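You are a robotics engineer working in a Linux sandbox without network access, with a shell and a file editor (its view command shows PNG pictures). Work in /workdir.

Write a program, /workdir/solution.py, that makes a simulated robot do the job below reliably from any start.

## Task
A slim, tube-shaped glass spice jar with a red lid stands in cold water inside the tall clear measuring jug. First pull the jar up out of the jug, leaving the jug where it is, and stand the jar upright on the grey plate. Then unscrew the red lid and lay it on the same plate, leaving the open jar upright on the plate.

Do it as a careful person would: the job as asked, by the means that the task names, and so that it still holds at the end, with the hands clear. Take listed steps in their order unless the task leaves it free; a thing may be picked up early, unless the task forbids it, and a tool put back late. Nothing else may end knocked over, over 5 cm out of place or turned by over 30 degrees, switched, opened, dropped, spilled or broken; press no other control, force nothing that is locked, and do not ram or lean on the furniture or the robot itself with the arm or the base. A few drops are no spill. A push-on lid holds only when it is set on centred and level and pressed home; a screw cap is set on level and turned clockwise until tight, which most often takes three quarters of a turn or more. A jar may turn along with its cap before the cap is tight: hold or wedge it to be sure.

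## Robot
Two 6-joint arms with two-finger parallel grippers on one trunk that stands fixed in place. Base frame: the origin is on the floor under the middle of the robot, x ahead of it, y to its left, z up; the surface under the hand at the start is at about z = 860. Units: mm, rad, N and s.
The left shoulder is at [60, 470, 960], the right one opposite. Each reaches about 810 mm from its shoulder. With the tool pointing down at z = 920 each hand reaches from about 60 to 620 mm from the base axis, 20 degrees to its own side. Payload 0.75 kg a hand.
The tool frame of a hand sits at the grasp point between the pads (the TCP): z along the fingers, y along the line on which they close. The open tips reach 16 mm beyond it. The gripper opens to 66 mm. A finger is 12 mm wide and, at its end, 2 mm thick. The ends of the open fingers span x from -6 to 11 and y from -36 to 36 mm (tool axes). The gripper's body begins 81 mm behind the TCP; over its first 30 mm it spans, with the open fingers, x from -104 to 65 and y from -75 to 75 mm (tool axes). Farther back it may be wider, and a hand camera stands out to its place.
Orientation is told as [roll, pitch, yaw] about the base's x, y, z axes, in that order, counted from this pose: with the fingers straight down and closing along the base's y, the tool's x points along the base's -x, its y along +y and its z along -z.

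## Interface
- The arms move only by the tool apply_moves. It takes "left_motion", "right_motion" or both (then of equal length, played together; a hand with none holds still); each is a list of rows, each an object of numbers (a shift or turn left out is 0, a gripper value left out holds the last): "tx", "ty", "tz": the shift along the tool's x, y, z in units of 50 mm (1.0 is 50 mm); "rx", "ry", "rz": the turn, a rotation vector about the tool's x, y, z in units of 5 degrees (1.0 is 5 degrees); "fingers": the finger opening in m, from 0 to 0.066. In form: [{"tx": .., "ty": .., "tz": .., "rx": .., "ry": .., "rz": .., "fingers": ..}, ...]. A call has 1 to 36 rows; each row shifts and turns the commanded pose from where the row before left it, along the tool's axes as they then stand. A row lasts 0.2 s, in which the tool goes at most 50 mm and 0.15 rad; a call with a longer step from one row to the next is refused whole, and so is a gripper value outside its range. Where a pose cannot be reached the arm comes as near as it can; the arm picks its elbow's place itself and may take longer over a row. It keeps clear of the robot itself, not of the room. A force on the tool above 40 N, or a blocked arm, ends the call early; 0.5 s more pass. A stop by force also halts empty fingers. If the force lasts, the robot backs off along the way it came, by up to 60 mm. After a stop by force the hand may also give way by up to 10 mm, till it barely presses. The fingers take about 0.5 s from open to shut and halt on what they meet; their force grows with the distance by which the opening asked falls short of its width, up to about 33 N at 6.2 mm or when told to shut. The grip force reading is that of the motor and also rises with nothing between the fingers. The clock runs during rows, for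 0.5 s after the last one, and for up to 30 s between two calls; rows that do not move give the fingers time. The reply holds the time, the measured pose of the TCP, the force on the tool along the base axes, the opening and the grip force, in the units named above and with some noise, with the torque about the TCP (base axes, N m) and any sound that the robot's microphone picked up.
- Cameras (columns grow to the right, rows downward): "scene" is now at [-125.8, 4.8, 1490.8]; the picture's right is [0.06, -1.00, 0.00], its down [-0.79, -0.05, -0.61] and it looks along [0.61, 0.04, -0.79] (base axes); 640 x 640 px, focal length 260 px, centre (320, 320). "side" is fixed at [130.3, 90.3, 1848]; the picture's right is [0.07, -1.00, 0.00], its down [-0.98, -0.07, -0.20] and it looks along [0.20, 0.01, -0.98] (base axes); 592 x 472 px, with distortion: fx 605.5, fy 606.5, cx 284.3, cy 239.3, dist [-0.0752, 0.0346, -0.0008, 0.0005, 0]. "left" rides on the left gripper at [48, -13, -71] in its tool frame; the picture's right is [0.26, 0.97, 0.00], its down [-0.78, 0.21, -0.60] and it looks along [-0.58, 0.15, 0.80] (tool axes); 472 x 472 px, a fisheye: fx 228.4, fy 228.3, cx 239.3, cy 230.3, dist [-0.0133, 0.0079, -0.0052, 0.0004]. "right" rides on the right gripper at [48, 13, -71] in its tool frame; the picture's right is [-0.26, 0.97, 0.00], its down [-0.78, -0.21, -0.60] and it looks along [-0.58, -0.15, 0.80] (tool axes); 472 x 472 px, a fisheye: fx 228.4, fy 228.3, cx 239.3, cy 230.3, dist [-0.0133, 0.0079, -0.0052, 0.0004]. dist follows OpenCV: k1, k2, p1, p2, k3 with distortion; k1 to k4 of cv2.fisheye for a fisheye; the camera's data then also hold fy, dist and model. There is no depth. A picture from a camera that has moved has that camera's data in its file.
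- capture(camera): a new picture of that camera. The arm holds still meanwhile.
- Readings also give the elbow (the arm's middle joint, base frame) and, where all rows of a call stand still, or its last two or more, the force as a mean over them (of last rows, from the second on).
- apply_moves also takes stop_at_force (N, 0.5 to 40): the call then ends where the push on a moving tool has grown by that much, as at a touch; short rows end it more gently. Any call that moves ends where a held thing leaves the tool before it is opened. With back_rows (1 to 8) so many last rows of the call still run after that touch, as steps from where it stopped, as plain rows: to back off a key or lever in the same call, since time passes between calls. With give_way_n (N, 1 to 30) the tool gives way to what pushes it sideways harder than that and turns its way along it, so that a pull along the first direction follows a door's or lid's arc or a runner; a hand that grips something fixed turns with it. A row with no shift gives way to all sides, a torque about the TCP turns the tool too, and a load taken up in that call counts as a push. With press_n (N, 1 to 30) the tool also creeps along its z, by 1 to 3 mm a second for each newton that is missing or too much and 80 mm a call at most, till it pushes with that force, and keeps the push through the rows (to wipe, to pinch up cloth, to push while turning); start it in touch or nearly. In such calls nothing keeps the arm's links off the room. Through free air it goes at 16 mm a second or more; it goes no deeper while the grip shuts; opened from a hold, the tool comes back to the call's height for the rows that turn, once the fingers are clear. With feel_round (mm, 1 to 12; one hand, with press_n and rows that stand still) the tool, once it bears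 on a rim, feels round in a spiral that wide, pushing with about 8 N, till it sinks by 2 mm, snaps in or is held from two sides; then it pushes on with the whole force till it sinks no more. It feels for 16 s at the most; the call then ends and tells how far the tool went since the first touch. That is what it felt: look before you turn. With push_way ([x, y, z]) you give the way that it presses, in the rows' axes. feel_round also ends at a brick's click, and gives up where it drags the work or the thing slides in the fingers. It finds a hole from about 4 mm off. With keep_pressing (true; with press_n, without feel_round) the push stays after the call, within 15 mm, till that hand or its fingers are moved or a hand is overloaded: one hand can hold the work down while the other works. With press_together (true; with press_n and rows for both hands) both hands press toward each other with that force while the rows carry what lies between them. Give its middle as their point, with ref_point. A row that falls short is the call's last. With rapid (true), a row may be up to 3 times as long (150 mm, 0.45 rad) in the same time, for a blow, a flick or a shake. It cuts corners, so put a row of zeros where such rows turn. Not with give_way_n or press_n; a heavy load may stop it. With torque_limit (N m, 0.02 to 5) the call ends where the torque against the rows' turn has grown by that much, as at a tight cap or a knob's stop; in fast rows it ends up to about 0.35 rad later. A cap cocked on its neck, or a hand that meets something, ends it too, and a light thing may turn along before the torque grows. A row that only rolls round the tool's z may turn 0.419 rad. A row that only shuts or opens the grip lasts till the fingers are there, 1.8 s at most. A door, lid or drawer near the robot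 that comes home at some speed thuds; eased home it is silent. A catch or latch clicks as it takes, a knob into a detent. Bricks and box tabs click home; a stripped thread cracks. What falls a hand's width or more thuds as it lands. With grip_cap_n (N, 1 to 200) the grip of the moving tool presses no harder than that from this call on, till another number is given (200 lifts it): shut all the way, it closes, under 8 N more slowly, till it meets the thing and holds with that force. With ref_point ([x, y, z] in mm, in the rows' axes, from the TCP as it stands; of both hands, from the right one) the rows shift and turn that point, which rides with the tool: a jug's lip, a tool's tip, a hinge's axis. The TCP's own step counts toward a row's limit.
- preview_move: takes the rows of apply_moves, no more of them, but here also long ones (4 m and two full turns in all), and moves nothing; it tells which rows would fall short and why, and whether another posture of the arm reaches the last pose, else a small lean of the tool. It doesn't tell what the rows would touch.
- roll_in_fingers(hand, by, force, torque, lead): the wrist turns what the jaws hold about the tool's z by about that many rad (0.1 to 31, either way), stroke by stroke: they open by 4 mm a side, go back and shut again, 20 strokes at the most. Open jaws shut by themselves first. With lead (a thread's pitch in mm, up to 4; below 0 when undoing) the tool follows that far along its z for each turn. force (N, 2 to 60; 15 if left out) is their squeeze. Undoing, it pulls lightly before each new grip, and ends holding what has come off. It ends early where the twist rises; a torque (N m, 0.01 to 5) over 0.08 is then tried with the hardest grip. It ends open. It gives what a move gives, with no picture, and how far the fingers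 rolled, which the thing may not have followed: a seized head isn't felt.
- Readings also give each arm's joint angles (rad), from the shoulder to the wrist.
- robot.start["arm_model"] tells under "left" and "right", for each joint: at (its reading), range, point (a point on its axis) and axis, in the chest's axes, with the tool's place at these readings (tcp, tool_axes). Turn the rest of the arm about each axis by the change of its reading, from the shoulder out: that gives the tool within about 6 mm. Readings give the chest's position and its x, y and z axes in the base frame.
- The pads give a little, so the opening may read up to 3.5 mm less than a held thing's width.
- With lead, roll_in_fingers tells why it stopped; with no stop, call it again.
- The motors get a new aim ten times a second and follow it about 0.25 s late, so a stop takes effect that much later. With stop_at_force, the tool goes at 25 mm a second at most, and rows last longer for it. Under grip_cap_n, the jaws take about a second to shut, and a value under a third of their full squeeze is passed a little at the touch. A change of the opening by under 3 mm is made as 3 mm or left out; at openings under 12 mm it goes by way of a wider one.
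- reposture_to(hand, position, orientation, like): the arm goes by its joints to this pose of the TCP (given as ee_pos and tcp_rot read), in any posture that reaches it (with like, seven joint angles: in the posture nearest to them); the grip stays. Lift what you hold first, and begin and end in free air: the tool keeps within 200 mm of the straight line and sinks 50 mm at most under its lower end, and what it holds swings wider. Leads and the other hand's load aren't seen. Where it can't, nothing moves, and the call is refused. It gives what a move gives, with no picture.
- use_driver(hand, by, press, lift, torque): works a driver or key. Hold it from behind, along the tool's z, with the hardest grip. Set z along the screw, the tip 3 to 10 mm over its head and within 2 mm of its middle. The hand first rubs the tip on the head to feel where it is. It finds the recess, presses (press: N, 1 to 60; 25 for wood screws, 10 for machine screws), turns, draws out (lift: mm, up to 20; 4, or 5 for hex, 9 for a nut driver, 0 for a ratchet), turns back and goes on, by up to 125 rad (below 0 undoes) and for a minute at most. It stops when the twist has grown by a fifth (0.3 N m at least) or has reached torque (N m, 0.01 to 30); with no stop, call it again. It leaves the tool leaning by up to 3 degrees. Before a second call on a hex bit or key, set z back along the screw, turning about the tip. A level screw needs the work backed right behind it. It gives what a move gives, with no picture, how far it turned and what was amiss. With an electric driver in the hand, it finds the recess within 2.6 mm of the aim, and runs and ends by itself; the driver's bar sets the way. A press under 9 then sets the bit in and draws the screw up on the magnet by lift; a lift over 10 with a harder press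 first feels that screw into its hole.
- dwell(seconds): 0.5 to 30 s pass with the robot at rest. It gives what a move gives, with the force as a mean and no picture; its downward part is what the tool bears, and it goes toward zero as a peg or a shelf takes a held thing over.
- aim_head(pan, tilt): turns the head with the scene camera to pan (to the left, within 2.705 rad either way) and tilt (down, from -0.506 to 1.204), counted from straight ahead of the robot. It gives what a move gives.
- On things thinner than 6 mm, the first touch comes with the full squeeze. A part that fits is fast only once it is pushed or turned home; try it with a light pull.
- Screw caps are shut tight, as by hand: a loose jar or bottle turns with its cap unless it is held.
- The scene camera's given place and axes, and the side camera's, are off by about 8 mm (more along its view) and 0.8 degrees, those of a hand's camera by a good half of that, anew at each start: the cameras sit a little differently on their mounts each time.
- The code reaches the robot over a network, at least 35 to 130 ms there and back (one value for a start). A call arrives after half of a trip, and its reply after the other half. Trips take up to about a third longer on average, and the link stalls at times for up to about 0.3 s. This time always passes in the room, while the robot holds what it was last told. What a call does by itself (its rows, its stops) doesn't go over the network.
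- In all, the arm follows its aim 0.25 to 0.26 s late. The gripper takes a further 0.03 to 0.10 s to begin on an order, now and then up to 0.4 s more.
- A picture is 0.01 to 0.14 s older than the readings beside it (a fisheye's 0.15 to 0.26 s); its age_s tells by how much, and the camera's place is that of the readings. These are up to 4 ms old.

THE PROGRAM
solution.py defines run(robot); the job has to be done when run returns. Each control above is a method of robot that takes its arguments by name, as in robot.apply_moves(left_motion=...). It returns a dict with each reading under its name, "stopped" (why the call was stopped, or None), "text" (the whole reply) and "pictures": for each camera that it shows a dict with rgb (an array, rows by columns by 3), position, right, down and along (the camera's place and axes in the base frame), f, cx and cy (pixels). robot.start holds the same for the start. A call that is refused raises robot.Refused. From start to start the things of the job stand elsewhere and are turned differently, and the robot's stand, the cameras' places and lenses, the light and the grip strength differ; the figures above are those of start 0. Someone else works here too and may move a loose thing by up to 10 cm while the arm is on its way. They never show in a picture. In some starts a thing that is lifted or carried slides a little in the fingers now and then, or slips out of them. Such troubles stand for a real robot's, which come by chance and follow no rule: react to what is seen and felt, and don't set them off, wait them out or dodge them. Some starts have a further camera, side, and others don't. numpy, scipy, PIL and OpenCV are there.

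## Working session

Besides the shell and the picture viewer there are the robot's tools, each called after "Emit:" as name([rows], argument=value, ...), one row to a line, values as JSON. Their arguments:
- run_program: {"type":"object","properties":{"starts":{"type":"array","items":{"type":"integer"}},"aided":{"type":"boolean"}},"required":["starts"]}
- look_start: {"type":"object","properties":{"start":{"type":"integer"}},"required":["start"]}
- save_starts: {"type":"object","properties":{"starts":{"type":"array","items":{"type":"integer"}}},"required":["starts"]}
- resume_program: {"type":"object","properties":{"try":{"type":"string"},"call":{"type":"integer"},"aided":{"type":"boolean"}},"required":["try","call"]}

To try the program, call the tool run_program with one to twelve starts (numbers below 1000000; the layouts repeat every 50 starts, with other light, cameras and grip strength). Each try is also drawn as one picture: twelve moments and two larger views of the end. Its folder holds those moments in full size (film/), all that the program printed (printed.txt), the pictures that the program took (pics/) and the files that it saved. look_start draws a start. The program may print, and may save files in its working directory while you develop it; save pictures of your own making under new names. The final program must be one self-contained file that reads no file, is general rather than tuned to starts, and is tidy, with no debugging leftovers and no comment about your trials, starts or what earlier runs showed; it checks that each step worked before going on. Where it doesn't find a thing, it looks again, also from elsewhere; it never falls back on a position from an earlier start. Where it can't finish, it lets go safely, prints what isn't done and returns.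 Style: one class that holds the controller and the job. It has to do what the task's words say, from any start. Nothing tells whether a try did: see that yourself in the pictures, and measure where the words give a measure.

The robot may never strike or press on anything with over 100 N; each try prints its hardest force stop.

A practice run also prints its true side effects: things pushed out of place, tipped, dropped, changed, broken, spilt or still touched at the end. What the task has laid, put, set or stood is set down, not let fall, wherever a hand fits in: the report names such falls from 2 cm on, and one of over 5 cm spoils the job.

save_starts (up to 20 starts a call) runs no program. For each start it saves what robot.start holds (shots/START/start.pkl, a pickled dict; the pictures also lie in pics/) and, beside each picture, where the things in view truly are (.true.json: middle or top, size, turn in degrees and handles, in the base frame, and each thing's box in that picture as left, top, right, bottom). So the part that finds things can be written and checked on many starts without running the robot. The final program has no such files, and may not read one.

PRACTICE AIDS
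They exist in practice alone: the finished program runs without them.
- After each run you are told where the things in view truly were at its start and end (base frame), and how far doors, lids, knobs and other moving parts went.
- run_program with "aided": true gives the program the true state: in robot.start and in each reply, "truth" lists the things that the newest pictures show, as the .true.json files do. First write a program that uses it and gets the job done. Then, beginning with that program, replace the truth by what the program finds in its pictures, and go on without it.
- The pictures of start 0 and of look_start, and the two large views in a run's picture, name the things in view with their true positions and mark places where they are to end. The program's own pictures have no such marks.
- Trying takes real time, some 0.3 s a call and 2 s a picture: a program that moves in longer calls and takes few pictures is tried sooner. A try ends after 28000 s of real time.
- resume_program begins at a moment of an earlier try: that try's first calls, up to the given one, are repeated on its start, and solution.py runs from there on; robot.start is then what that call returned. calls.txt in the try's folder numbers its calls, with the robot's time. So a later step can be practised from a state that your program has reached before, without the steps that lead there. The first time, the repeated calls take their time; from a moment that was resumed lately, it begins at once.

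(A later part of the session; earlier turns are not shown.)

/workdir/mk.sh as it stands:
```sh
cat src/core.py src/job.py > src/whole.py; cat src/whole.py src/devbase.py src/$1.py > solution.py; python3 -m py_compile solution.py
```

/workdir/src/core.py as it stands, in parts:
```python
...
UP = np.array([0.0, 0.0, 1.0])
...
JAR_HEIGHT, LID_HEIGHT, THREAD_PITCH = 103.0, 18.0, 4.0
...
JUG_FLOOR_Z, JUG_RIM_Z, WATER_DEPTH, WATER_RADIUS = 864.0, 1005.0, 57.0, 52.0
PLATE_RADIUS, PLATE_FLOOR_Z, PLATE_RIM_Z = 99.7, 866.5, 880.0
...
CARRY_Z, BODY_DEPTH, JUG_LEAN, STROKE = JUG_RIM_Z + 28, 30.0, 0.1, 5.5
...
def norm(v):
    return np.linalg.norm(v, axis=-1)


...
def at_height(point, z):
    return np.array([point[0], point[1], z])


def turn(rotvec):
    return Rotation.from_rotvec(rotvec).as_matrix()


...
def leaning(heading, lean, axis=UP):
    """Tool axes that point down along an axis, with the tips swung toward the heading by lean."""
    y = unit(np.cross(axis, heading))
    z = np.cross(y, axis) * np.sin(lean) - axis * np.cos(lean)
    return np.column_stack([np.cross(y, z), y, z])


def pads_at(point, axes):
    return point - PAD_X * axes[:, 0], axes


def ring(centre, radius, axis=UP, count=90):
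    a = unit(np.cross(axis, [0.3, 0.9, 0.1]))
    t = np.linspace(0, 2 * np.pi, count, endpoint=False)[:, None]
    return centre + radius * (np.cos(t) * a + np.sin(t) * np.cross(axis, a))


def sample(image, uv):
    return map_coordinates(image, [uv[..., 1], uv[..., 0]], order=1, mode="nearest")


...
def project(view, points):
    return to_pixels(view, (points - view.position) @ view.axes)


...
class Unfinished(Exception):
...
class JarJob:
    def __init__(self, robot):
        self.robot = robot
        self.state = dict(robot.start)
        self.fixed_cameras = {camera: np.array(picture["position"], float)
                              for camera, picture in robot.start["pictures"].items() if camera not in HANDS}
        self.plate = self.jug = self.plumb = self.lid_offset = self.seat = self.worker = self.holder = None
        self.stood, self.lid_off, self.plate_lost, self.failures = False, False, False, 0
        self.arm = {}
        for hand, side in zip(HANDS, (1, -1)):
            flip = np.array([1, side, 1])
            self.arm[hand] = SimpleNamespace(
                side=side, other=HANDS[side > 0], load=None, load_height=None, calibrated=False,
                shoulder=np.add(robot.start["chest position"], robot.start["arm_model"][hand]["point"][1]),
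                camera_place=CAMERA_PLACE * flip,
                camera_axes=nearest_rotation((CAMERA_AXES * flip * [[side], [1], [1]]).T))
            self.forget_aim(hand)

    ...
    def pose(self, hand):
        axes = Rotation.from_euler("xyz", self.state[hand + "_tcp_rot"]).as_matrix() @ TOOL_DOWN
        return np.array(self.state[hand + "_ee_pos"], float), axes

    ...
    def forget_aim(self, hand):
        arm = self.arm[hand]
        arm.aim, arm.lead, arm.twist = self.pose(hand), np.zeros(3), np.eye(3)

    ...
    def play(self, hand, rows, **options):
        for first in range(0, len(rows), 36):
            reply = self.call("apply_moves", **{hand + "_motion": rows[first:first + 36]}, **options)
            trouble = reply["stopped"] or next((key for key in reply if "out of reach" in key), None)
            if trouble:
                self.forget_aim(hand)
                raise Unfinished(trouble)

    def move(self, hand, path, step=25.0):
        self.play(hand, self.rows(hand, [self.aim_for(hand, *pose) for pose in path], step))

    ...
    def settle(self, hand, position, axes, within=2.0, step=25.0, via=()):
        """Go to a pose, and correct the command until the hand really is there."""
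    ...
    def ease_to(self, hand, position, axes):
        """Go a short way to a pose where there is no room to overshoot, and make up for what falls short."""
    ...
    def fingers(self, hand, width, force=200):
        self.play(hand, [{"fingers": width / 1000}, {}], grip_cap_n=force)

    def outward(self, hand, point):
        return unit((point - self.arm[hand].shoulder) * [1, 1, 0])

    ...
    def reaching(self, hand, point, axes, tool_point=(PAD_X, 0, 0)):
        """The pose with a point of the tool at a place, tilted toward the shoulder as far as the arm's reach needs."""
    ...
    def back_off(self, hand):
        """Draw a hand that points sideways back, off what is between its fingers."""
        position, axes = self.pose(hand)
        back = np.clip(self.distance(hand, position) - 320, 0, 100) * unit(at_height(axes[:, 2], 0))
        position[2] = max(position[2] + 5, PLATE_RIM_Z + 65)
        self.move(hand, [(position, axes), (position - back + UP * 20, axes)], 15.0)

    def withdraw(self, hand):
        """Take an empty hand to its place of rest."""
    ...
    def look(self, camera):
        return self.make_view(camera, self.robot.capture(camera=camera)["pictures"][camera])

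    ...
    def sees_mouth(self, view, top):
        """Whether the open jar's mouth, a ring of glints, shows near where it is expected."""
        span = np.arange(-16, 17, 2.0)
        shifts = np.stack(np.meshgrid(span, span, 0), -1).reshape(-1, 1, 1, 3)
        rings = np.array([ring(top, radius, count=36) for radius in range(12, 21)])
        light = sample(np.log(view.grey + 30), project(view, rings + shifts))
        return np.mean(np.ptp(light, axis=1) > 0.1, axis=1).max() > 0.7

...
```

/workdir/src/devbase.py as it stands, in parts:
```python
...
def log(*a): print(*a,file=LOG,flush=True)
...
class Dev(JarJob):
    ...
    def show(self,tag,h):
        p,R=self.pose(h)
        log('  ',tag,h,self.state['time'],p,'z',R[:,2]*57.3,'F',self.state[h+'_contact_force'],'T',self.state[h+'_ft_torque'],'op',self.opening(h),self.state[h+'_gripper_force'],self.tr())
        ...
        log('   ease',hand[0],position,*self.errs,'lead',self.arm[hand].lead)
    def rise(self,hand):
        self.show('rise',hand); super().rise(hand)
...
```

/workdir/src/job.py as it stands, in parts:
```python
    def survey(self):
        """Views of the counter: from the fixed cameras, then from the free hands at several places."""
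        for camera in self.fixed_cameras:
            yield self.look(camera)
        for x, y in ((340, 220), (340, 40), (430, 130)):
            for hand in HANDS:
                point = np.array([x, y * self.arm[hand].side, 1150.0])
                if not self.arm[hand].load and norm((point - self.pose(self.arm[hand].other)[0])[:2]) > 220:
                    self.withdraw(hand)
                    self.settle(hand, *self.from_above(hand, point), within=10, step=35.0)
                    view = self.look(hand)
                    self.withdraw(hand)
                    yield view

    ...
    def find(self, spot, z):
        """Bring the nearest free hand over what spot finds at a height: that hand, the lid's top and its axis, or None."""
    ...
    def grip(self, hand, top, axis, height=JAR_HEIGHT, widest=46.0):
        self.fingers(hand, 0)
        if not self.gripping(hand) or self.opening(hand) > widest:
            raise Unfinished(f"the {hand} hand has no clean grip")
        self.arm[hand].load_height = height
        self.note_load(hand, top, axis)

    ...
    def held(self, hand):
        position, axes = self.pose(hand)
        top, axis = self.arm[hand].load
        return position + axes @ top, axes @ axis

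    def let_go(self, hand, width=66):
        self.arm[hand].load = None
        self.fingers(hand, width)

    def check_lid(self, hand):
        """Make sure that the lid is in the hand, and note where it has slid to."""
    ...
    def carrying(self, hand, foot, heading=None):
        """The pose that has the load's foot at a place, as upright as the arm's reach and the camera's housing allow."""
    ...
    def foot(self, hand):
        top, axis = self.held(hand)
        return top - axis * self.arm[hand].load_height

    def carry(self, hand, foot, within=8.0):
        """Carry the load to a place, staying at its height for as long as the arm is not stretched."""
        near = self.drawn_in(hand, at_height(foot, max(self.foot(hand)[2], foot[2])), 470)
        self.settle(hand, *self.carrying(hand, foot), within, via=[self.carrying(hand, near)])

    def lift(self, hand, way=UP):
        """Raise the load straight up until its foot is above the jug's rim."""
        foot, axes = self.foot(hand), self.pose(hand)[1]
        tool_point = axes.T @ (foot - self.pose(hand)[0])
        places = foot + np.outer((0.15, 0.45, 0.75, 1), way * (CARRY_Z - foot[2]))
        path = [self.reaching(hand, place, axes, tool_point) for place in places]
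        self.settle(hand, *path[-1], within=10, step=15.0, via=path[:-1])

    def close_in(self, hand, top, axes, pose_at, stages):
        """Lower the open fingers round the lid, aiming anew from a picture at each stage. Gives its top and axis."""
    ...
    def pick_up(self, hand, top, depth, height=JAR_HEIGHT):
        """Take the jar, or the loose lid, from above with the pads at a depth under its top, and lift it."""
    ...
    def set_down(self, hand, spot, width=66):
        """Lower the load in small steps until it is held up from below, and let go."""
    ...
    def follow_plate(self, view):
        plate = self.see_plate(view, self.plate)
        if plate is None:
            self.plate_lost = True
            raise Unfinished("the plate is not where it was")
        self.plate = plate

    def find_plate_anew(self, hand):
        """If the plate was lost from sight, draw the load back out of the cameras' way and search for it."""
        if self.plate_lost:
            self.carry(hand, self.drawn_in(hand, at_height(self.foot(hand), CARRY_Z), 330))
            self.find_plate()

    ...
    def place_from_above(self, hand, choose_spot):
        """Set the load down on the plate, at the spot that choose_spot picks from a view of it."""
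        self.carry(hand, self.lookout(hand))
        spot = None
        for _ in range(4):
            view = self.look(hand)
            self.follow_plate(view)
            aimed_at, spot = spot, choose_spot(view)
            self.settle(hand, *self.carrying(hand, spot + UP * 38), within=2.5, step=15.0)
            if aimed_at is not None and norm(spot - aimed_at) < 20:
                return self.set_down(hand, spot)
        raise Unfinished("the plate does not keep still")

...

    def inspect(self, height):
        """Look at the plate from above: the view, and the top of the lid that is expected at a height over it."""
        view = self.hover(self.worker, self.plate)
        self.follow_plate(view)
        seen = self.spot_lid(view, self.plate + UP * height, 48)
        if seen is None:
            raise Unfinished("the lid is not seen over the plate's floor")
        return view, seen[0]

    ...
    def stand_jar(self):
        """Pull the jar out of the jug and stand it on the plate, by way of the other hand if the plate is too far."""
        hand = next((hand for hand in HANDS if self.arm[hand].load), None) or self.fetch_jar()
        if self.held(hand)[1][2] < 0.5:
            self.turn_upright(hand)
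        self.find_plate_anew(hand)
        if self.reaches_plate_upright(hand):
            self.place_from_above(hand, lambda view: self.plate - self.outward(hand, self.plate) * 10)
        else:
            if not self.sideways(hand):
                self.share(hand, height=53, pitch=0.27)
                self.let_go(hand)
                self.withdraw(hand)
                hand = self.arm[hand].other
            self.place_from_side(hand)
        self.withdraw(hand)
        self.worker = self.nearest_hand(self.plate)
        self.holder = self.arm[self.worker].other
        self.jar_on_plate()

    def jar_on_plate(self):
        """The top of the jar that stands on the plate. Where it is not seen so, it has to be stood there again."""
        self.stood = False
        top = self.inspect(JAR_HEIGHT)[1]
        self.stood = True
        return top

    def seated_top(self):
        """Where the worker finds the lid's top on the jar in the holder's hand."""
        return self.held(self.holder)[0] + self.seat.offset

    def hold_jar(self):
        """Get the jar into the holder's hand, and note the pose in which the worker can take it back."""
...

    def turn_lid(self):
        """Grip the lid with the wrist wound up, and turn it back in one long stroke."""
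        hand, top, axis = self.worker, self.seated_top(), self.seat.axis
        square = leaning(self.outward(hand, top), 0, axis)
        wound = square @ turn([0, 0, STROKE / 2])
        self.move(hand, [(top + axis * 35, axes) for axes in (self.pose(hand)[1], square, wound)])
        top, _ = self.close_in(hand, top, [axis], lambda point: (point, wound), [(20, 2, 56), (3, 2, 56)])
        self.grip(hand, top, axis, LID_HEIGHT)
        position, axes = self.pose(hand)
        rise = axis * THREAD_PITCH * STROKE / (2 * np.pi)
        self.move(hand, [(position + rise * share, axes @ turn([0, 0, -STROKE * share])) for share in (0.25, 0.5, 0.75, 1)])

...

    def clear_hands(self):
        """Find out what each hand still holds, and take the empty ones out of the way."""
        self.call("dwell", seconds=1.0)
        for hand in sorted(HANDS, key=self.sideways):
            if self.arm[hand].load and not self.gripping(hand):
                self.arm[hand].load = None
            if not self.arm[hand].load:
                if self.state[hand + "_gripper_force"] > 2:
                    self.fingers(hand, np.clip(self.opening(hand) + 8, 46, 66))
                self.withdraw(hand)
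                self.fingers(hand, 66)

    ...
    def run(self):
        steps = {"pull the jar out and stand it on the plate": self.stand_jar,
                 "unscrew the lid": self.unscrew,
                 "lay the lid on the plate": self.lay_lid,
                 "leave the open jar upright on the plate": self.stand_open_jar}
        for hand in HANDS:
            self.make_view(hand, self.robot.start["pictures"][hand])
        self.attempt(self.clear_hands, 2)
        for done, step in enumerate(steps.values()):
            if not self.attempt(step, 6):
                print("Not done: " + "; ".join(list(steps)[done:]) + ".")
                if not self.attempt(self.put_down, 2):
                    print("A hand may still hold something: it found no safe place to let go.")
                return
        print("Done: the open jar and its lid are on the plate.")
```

```bash
cd /workdir && ls runs/044_start81224/pics | head -50; ls runs/044_start81224/film; python3 - <<'E'
import cv2,glob,numpy as np
fs=sorted(glob.glob('/workdir/runs/044_start81224/pics/*right.png'))
print(fs)
sel=[fs[0],fs[-9],fs[-2],fs[-1]]
im=[cv2.imread(f) for f in sel]
cv2.imwrite('/workdir/out/m.png',np.vstack([np.hstack(im[:2]),np.hstack(im[2:])]))
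E
```

```text
092_right.json
092_right.png
094_right.json
094_right.png
098_right.json
098_right.png
100_right.json
100_right.png
105_right.json
105_right.png
111_right.json
111_right.png
115_left.json
115_left.png
117_left.json
117_left.png
120_scene.json
120_scene.png
122_right.json
122_right.png
124_right.json
124_right.png
126_right.json
126_right.png
136_right.json
136_right.png
139_right.json
139_right.png
141_right.json
141_right.png
162_right.json
162_right.png
167_right.json
167_right.png
169_right.json
169_right.png
173_right.json
173_right.png
175_right.json
175_right.png
177_right.json
177_right.png
180_right.json
180_right.png
182_right.json
182_right.png
184_right.json
184_right.png
186_right.json
186_right.png
00_105s.png
01_111s.png
02_130s.png
03_137s.png
04_143s.png
05_152s.png
06_171s.png
07_181s.png
08_192s.png
09_203s.png
10_222s.png
11_222s.png
['/workdir/runs/044_start81224/pics/092_right.png', '/workdir/runs/044_start81224/pics/094_right.png', '/workdir/runs/044_start81224/pics/098_right.png', '/workdir/runs/044_start81224/pics/100_right.png', '/workdir/runs/044_start81224/pics/105_right.png', '/workdir/runs/044_start81224/pics/111_right.png', '/workdir/runs/044_start81224/pics/122_right.png', '/workdir/runs/044_start81224/pics/124_right.png', '/workdir/runs/044_start81224/pics/126_right.png', '/workdir/runs/044_start81224/pics/136_right.png', '/workdir/runs/044_start81224/pics/139_right.png', '/workdir/runs/044_start81224/pics/141_right.png', '/workdir/runs/044_start81224/pics/162_right.png', '/workdir/runs/044_start81224/pics/167_right.png', '/workdir/runs/044_start81224/pics/169_right.png', '/workdir/runs/044_start81224/pics/173_right.png', '/workdir/runs/044_start81224/pics/175_right.png', '/workdir/runs/044_start81224/pics/177_right.png', '/workdir/runs/044_start81224/pics/180_right.png',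 '/workdir/runs/044_start81224/pics/182_right.png', '/workdir/runs/044_start81224/pics/184_right.png', '/workdir/runs/044_start81224/pics/186_right.png', '/workdir/runs/044_start81224/pics/188_right.png']
```

View /workdir/out/m.png

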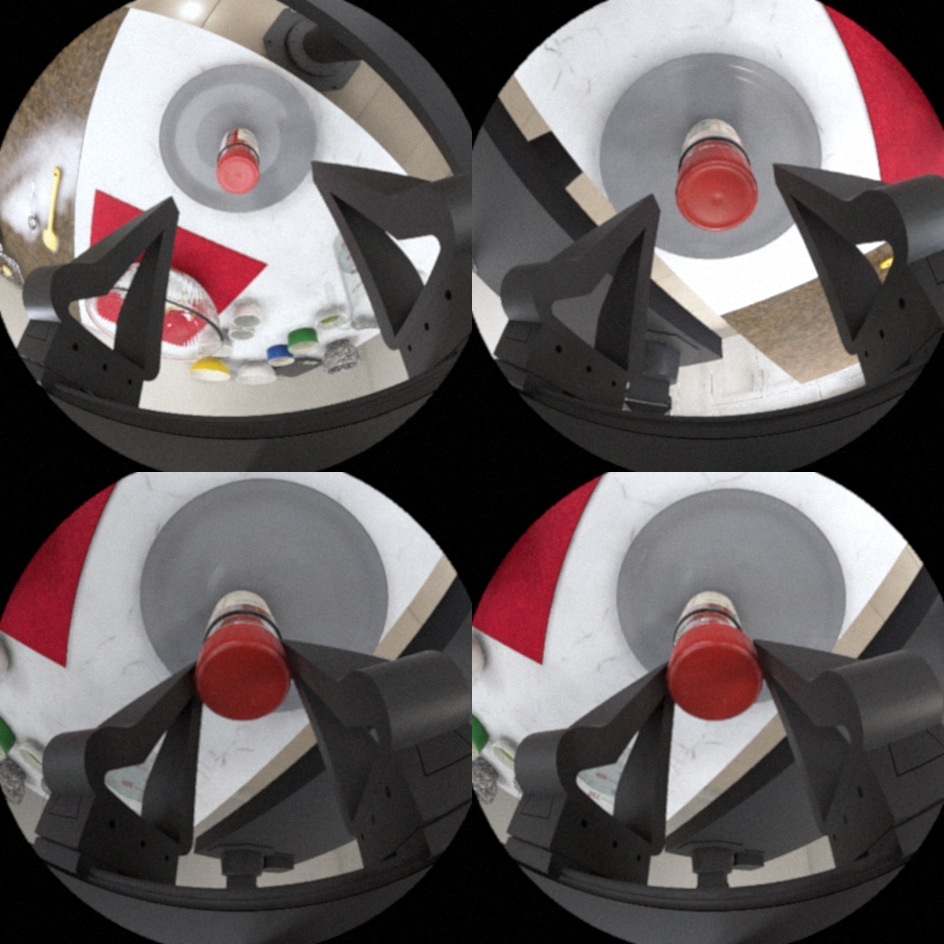

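```bash
cd /workdir && cat tools/clear.py | head -60; grep -n "STROKE\|lid_offset\|seat\b" src/core.py
```

```text
import numpy as np
from scipy.spatial import cKDTree
from scipy.spatial.transform import Rotation
def box(x,y,z,d=3):
    g=[np.linspace(a,b,max(2,int(abs(b-a)/d)+1)) for a,b in (x,y,z)]
    P=np.stack(np.meshgrid(*g),-1).reshape(-1,3)
    m=np.zeros(len(P),bool)
    for k,(a,b) in enumerate((x,y,z)): m|=(P[:,k]==a)|(P[:,k]==b)
    return P[m]
def hand(op):
    h=op/2; parts={}
    parts['tip']=np.vstack([box((-3,10),(s*h,s*(h+7)),(0,16)) for s in(1,-1)])
    parts['blade']=np.vstack([box((-14,18),(s*(h+2),s*(h+18)),(-31,0)) for s in(1,-1)])
    parts['knuckle']=np.vstack([box((-24,29),(s*(h+5),s*(h+27)),(-66,-31)) for s in(1,-1)])
    parts['rail']=box((-22,22),(-75,75),(-95,-66))
    parts['fish']=box((22,65),(-30,30),(-95,-66))
    parts['dummy']=box((-111,-63),(-21,21),(-133,-96))
    parts['arm']=box((-63,35),(-30,30),(-150,-95))
    return parts
def leaning(out,lean):
    UP=np.array([0,0,1.]); z=out*np.sin(lean)-UP*np.cos(lean); y=np.cross(UP,out); return np.column_stack([np.cross(y,z),y,z])
def clearance(pitch,h,yaw,lean,tcp_top=4):
    A=hand(39); B=hand(66)
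    Ra=leaning(np.array([-np.cos(yaw),np.sin(yaw),0]),lean); Rb=leaning(np.array([1.,0,0]),np.pi/2-pitch)
    best=(1e9,)
    TB={k:cKDTree(v@Rb.T+[0,0,h]-Rb[:,0]*3.6) for k,v in B.items()}
    for ka,a in A.items():
        P=a@Ra.T+[0,0,103+tcp_top]-Ra[:,0]*3.6
        for kb,t in TB.items():
            d=t.query(P)[0].min()
            if d<best[0]: best=(round(d),ka,kb)
    low=min((v@Rb.T)[:,2].min() for v in B.values())+h
    return best,round(low)
if __name__=='__main__':
  for lean in (0,.15):
    for pitch,h in ((0,30),(10,60),(15,55),(15,62),(22,48),(22,55),(30,40)):
        print(lean,pitch,h,[ (y,*clearance(np.radians(pitch),h,np.radians(y),lean)[0]) for y in (0,30,45,60,135)],'low',clearance(np.radians(pitch),h,0,lean)[1])
27:CARRY_Z, BODY_DEPTH, JUG_LEAN, STROKE = JUG_RIM_Z + 28, 30.0, 0.1, 5.5
149:        self.plate = self.jug = self.plumb = self.lid_offset = self.seat = self.worker = self.holder = None
```

```bash
cd /workdir && python3 - <<'E'
c=open('src/core.py').read(); j=open('src/job.py').read()
c=c.replace("CARRY_Z, BODY_DEPTH, JUG_LEAN, STROKE = JUG_RIM_Z + 28, 30.0, 0.1, 5.5\n",
"CARRY_Z, BODY_DEPTH, JUG_LEAN, LID_LEAN = JUG_RIM_Z + 28, 30.0, 0.1, 0.3\nLOOSENING, STROKE, JAR_OFF_CENTRE, LID_FROM_JAR = 2.6, 1.4, 15.0, 62.0\n")
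c=c.replace("self.plate = self.jug = self.plumb = self.lid_offset = self.seat = self.worker = self.holder = None",
"self.plate = self.jug = self.plumb = self.jar_offset = self.seat = self.worker = self.holder = None")
c=c.replace("self.stood, self.lid_off, self.plate_lost, self.failures = False, False, False, 0",
"self.stood = self.loosened = self.lid_off = self.plate_lost = False\n        self.failures = 0")
a=j.index("    def turn_lid(self):"); b=j.index("    def clear_hands(self):")
new='''    def loosen_lid(self):
        """Turn the lid loose, but not off, while the other hand holds the jar."""
        if not self.stood:
            self.stand_jar()
        hand = self.worker
        if not self.arm[self.holder].load:
            self.hold_jar()
        self.let_go(hand, 56)
        top, axis = self.seated_top(), self.seat.axis
        wound = leaning(self.outward(hand, top), 0, axis) @ turn([0, 0, LOOSENING / 2])
        self.move(hand, [(top + axis * 35, axes) for axes in (self.pose(hand)[1], wound)])
        top, _ = self.close_in(hand, top, [axis], lambda point: (point, wound), [(20, 2, 56), (3, 2, 56)])
        self.grip(hand, top, axis, LID_HEIGHT)
        position, axes = self.pose(hand)
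        turned = axes @ turn([0, 0, -LOOSENING])
        self.move(hand, [(position + axis * THREAD_PITCH * LOOSENING / (2 * np.pi), turned)])
        self.let_go(hand)
        self.loosened = True
        self.move(hand, [(top + axis * 45, turned)], 10.0)

    def take_back(self):
        """The worker takes the jar out of the holder's hand, gripping it below its shoulder."""
        worker, holder, axis, axes = self.worker, self.holder, self.seat.axis, self.seat.axes
        if not self.arm[worker].load:
            top = self.seated_top()
            self.fingers(worker, 66)
            self.move(worker, [pads_at(top + axis * 60, axes)])
            top, _ = self.close_in(worker, top, [axis], lambda point: pads_at(point, axes), [(20, 2, 66)])
            self.settle(worker, *pads_at(top - axis * BODY_DEPTH, axes), step=10.0)
            self.grip(worker, top, axis)
        self.let_go(holder)
        self.back_off(holder)
        self.lift(worker)
        self.withdraw(holder)
        self.check_lid(worker)

    def jar_spot(self):
        """The jar's last place lies beyond the plate's middle, which leaves the near side to the lid."""
        return self.plate + self.outward(self.worker, self.plate) * JAR_OFF_CENTRE

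    def return_jar(self):
        """Get the jar to its last place on the plate. Gives its top."""
        hand = self.worker
        if self.arm[self.holder].load:
            self.take_back()
        for _ in range(3):
            if self.arm[hand].load:
                self.find_plate_anew(hand)
                self.place_from_above(hand, self.jar_spot)
                self.rise(hand)
            top = self.jar_on_plate()
            if norm((top - self.jar_spot())[:2]) < 16:
                return top
            self.pick_up(hand, top, BODY_DEPTH)
        raise Unfinished("the jar does not stay where it is set down")

    def turn_lid(self, top):
        """Turn the loose lid by one stroke round its axis. A light push keeps the jar from turning along."""
        def pose_at(point, roll=-STROKE / 2):
            return self.reaching(hand, point, leaning(turn(UP * roll) @ self.outward(hand, top), lean))

        hand = self.worker
        for lean in np.arange(LID_LEAN, 0.8, 0.02):
            if pose_at(top + UP * 10)[1][2, 2] < 0.001 - np.cos(lean):
                break
        stages = [(65, 5, 56), (20, 2, 56)] if self.pose(hand)[0][2] > top[2] + 40 else [(20, 2, 56)]
        top, _ = self.close_in(hand, top, [UP], pose_at, stages)
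        self.ease_to(hand, *pose_at(top + UP * 2))
        self.grip(hand, top, UP, LID_HEIGHT)
        position, axes = self.arm[hand].aim
        rows = self.rows(hand, [(position, turn(UP * STROKE) @ axes)], 10.0)
        self.play(hand, [{}] + rows, press_n=3, push_way=(-axes[2]).tolist())
        self.forget_aim(hand)
        return top

    def under_lid(self, hand):
        """The brightness of the pixels that show the jar's wall for as long as it is on the held lid."""
        view, (top, axis) = self.look(hand), self.held(hand)
        facing = np.argsort(norm(ring(top, 20, axis) - view.position))[:24]
        return sample(view.grey, project(view, np.array([ring(top - axis * d, 20, axis)[facing] for d in range(30, 96, 4)])))

    def unscrew(self):
        """Turn the loosened lid off the standing jar, and draw it aside to see that the jar stays behind."""
        if self.arm[self.worker].load and self.arm[self.worker].load_height == LID_HEIGHT:
            self.let_go(self.worker, 56)
            self.rise(self.worker)
        if not self.stood:
            self.stand_jar()
        if not self.loosened:
            self.loosen_lid()
        hand, top = self.worker, self.turn_lid(self.return_jar())
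        for _ in range(2):
            self.let_go(hand, 56)
            top = self.turn_lid(top)
        before, foot, (position, axes) = self.under_lid(hand), self.foot(hand), self.pose(hand)
        self.jar_offset, self.lid_off = at_height(top - self.plate, 0), True
        self.move(hand, [(position + UP * 24, axes)], 3.0)
        self.move(hand, [self.carrying(hand, foot + UP * 40), self.carrying(hand, foot + UP * 40 - self.outward(hand, foot) * 60)], 10.0)
        if np.corrcoef(before.ravel(), self.under_lid(hand).ravel())[0, 1] > 0.6:
            self.lid_off = self.loosened = False
            self.carry(hand, foot + UP * 38, within=3)
            self.set_down(hand, foot)
            raise Unfinished("the jar comes along with its lid")

    def lid_spot(self):
        return self.plate + self.jar_offset - self.outward(self.worker, self.plate) * LID_FROM_JAR

    def lay_lid(self):
        hand = self.worker
        if not self.arm[hand].load:
            found = self.find(self.spot_lid, PLATE_FLOOR_Z + LID_HEIGHT)
            if not found:
                raise Unfinished("the lid is not found")
            self.pick_up(hand, found[1], -3, LID_HEIGHT)
        self.check_lid(hand)
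        self.find_plate_anew(hand)
        self.place_from_above(hand, self.lid_spot)
        self.rise(hand)
        self.inspect(LID_HEIGHT, 70)

    def leave_open_jar(self):
        view, _ = self.inspect(LID_HEIGHT, 70)
        if not self.sees_mouth(view, self.plate + self.jar_offset + UP * JAR_HEIGHT):
            raise Unfinished("the open jar is not seen standing on the plate")
        self.withdraw(self.worker)

'''
j=j[:a]+new+j[b:]
j=j.replace("choose_spot(view)","choose_spot()").replace("at the spot that choose_spot picks from a view of it","at the spot that choose_spot gives once the plate has been seen")
j=j.replace('''            view = self.look(hand)
            self.follow_plate(view)
            aimed_at''','''            self.follow_plate(self.look(hand))
            aimed_at''')
j=j.replace("lambda view: self.plate - self.outward(hand, self.plate) * 10","lambda: self.plate - self.outward(hand, self.plate) * 10")
j=j.replace("def inspect(self, height):","def inspect(self, height, within):").replace("self.plate + UP * height, 48)","self.plate + UP * height, within)").replace("self.inspect(JAR_HEIGHT)[1]","self.inspect(JAR_HEIGHT, 48)[1]")
j=j.replace('''                 "unscrew the lid": self.unscrew,''','''                 "loosen the lid": self.loosen_lid,
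                 "unscrew the lid": self.unscrew,''').replace("self.stand_open_jar}","self.leave_open_jar}")
open('src/core.py','w').write(c); open('src/job.py','w').write(j)
d=open('src/devbase.py').read()
d=d.replace("    def rise(self,hand):","""    def turn_lid(self,top):
        r=super().turn_lid(top); self.look(self.worker); self.show('stroke',self.worker); return r
    def under_lid(self,hand):
        r=super().under_lid(hand); old=getattr(self,'ul',None); self.ul=r; self.show('under',hand)
        log('     UNDER std %.1f'%r.std(),'' if old is None else 'ncc %.2f'%np.corrcoef(old.ravel(),r.ravel())[0,1]); return r
    def rise(self,hand):""")
open('src/devbase.py','w').write(d)
E
sh mk.sh full
```

```text
(no output)
```

Emit:
run_program(starts=[100021,100017,100002,100024], aided=true)

```text
start 100021: the program ran to its end; ended at 550 s after 353 calls; force stops 0; side effects: saffron jar tipped; saffron jar was dropped, not set down; saffron jar/cap was dropped, not set down; picture: runs/045_start100021/film.png
truly, at the start (base frame, mm): saffron jar middle [390.0, 82.0, 914.0], turned -90.0 degrees; side plate middle [328.0, -228.0, 870.0], turned 75.0 degrees; lid middle [390.0, 82.0, 958.0], turned -90.0 degrees; measuring jug middle [405.0, 82.0, 932.0], turned 0.0 degrees; utensil drawer middle [463.0, 110.0, 742.0], slid to 0.0 (shut 0.0, open 340.0); dish of chopped pistachios middle [600.0, 250.0, 875.0], turned -90.0 degrees; pinch bowl middle [663.0, 39.0, 881.0], turned -90.0 degrees; pestle middle [580.0, 382.0, 879.0], turned -82.0 degrees
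truly, at the end (base frame, mm): saffron jar middle [272.0, -222.0, 892.0], turned -91.0 degrees; side plate middle [328.0, -228.0, 870.0], turned 75.0 degrees; lid middle [341.0, -218.0, 886.0], turned -180.0 degrees; measuring jug middle [405.0, 82.0, 932.0], turned 0.0 degrees; pestle middle [580.0, 382.0, 879.0], turned -82.0 degrees; dish of chopped pistachios middle [600.0, 250.0, 875.0], turned -90.0 degrees; spatula middle [630.0, -435.0, 864.0], turned -8.0 degrees
truly, parts that move: utensil drawer slides from 0 (shut) to 340 (open) mm: 0 at the start, 0 to 0 on the way, 0 at the end; linen drawer slides from 0 (shut) to 340 (open) mm: 0 at the start, 0 to 0 on the way, 0 at the end
Trouble in unscrew: the jar comes along with its lid
Trouble in unscrew: stopped in row 17 (right hand): the held thing left the tool; the commanded pose is now the measured one
Trouble in unscrew: the lid is not seen over the plate's floor
Trouble in unscrew: the jar is not found
Trouble in unscrew: the jar is not found
Trouble in unscrew: the jar is not found
Not done: unscrew the lid; lay the lid on the plate; leave the open jar upright on the plate.

start 100017: the program ran to its end; ended at 761 s after 469 calls; force stops 0; side effects: none; picture: runs/045_start100017/film.png
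truly, at the start (base frame, mm): saffron jar middle [490.0, 250.0, 914.0], turned -90.0 degrees; side plate middle [457.0, -13.0, 870.0], turned -44.0 degrees; lid middle [490.0, 250.0, 958.0], turned -90.0 degrees; measuring jug middle [505.0, 250.0, 932.0], turned 0.0 degrees; dish of chopped pistachios middle [700.0, 300.0, 875.0], turned -90.0 degrees; pestle middle [680.0, 550.0, 879.0], turned -82.0 degrees
truly, at the end (base frame, mm): saffron jar middle [479.0, -13.0, 916.0], turned 179.0 degrees; side plate middle [457.0, -13.0, 870.0], turned -44.0 degrees; measuring jug middle [505.0, 250.0, 932.0], turned 0.0 degrees; lid middle [479.0, -13.0, 964.0], turned -123.0 degrees
truly, parts that move: utensil drawer slides from 0 (shut) to 340 (open) mm: 0 at the start, 0 to 0 on the way, 0 at the end
Trouble in unscrew: the jar comes along with its lid
Trouble in unscrew: the jar comes along with its lid
Trouble in unscrew: stopped in row 18 (right hand): the held thing left the tool; the commanded pose is now the measured one
Trouble in unscrew: the lid is not where it was
Trouble in unscrew: the plate is not where it was
Trouble in unscrew: the plate is not where it was
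Not done: unscrew the lid; lay the lid on the plate; leave the open jar upright on the plate.

start 100002: the program ran to its end; ended at 949 s after 550 calls; force stops 0; side effects: saffron jar is still touched; picture: runs/045_start100002/film.png
truly, at the start (base frame, mm): saffron jar middle [490.0, 214.0, 914.0], turned -90.0 degrees; side plate middle [459.0, 11.0, 870.0], turned 11.0 degrees; lid middle [490.0, 214.0, 958.0], turned -90.0 degrees; measuring jug middle [505.0, 214.0, 932.0], turned 0.0 degrees; linen drawer middle [563.0, -570.0, 742.0], slid to 0.0 (shut 0.0, open 340.0); spatula middle [730.0, -435.0, 864.0], turned -8.0 degrees; teaspoon middle [740.0, -495.0, 867.0], turned -5.0 degrees; nankhatai round middle [700.0, -755.0, 873.0], turned 10.0 degrees
truly, at the end (base frame, mm): saffron jar middle [236.0, 10.0, 975.0], turned 147.0 degrees; side plate middle [459.0, 11.0, 870.0], turned 12.0 degrees; lid middle [252.0, 30.0, 1015.0], turned 36.0 degrees; measuring jug middle [505.0, 214.0, 932.0], turned 0.0 degrees; utensil drawer middle [563.0, 110.0, 742.0], slid to 0.0 (shut 0.0, open 340.0)
truly, parts that move: linen drawer slides from 0 (shut) to 340 (open) mm: 0 at the start, 0 to 0 on the way, 0 at the end; utensil drawer slides from 0 (shut) to 340 (open) mm: 0 at the start, 0 to 0 on the way, 0 at the end
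Trouble in loosen_lid: stopped in row 11 (left hand): the held thing left the tool; the commanded pose is now the measured one
Trouble in loosen_lid: the lid is not seen over the plate's floor
Trouble in unscrew: the jar comes along with its lid
Trouble in unscrew: the jar comes along with its lid
Trouble in unscrew: stopped in row 22 (left hand): the held thing left the tool; the commanded pose is now the measured one
Trouble in unscrew: stopped in row 18 (left hand): the held thing left the tool; the commanded pose is now the measured one
Trouble in unscrew: stopped in row 22 (left hand): the held thing left the tool; the commanded pose is now the measured one
Trouble in unscrew: stopped in row 14 (left hand): the held thing left the tool; the commanded pose is now the measured one
Not done: unscrew the lid; lay the lid on the plate; leave the open jar upright on the plate.
Trouble in put_down: the lid is not where it was
Trouble in put_down: the lid is not where it was
A hand may still hold something: it found no safe place to let go.

start 100024: the program ran to its end; ended at 341 s after 218 calls; force stops 0; side effects: none; picture: runs/045_start100024/film.png
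truly, at the start (base frame, mm): saffron jar middle [440.0, 113.0, 914.0], turned -90.0 degrees; side plate middle [402.0, -158.0, 870.0], turned 165.0 degrees; lid middle [440.0, 113.0, 958.0], turned -90.0 degrees; measuring jug middle [455.0, 113.0, 932.0], turned 0.0 degrees; utensil drawer middle [513.0, 110.0, 742.0], slid to 0.0 (shut 0.0, open 340.0); dish of chopped pistachios middle [650.0, 250.0, 875.0], turned -90.0 degrees
truly, at the end (base frame, mm): saffron jar middle [414.0, -152.0, 916.0], turned -109.0 degrees; side plate middle [399.0, -156.0, 870.0], turned 162.0 degrees; lid middle [370.0, -193.0, 875.0], turned 161.0 degrees; measuring jug middle [455.0, 113.0, 932.0], turned 0.0 degrees; pestle middle [630.0, 413.0, 879.0], turned -82.0 degrees
truly, parts that move: utensil drawer slides from 0 (shut) to 340 (open) mm: 0 at the start, 0 to 0 on the way, 0 at the end; linen drawer slides from 0 (shut) to 340 (open) mm: 0 at the start, 0 to 0 on the way, 0 at the end
Done: the open jar and its lid are on the plate.
```

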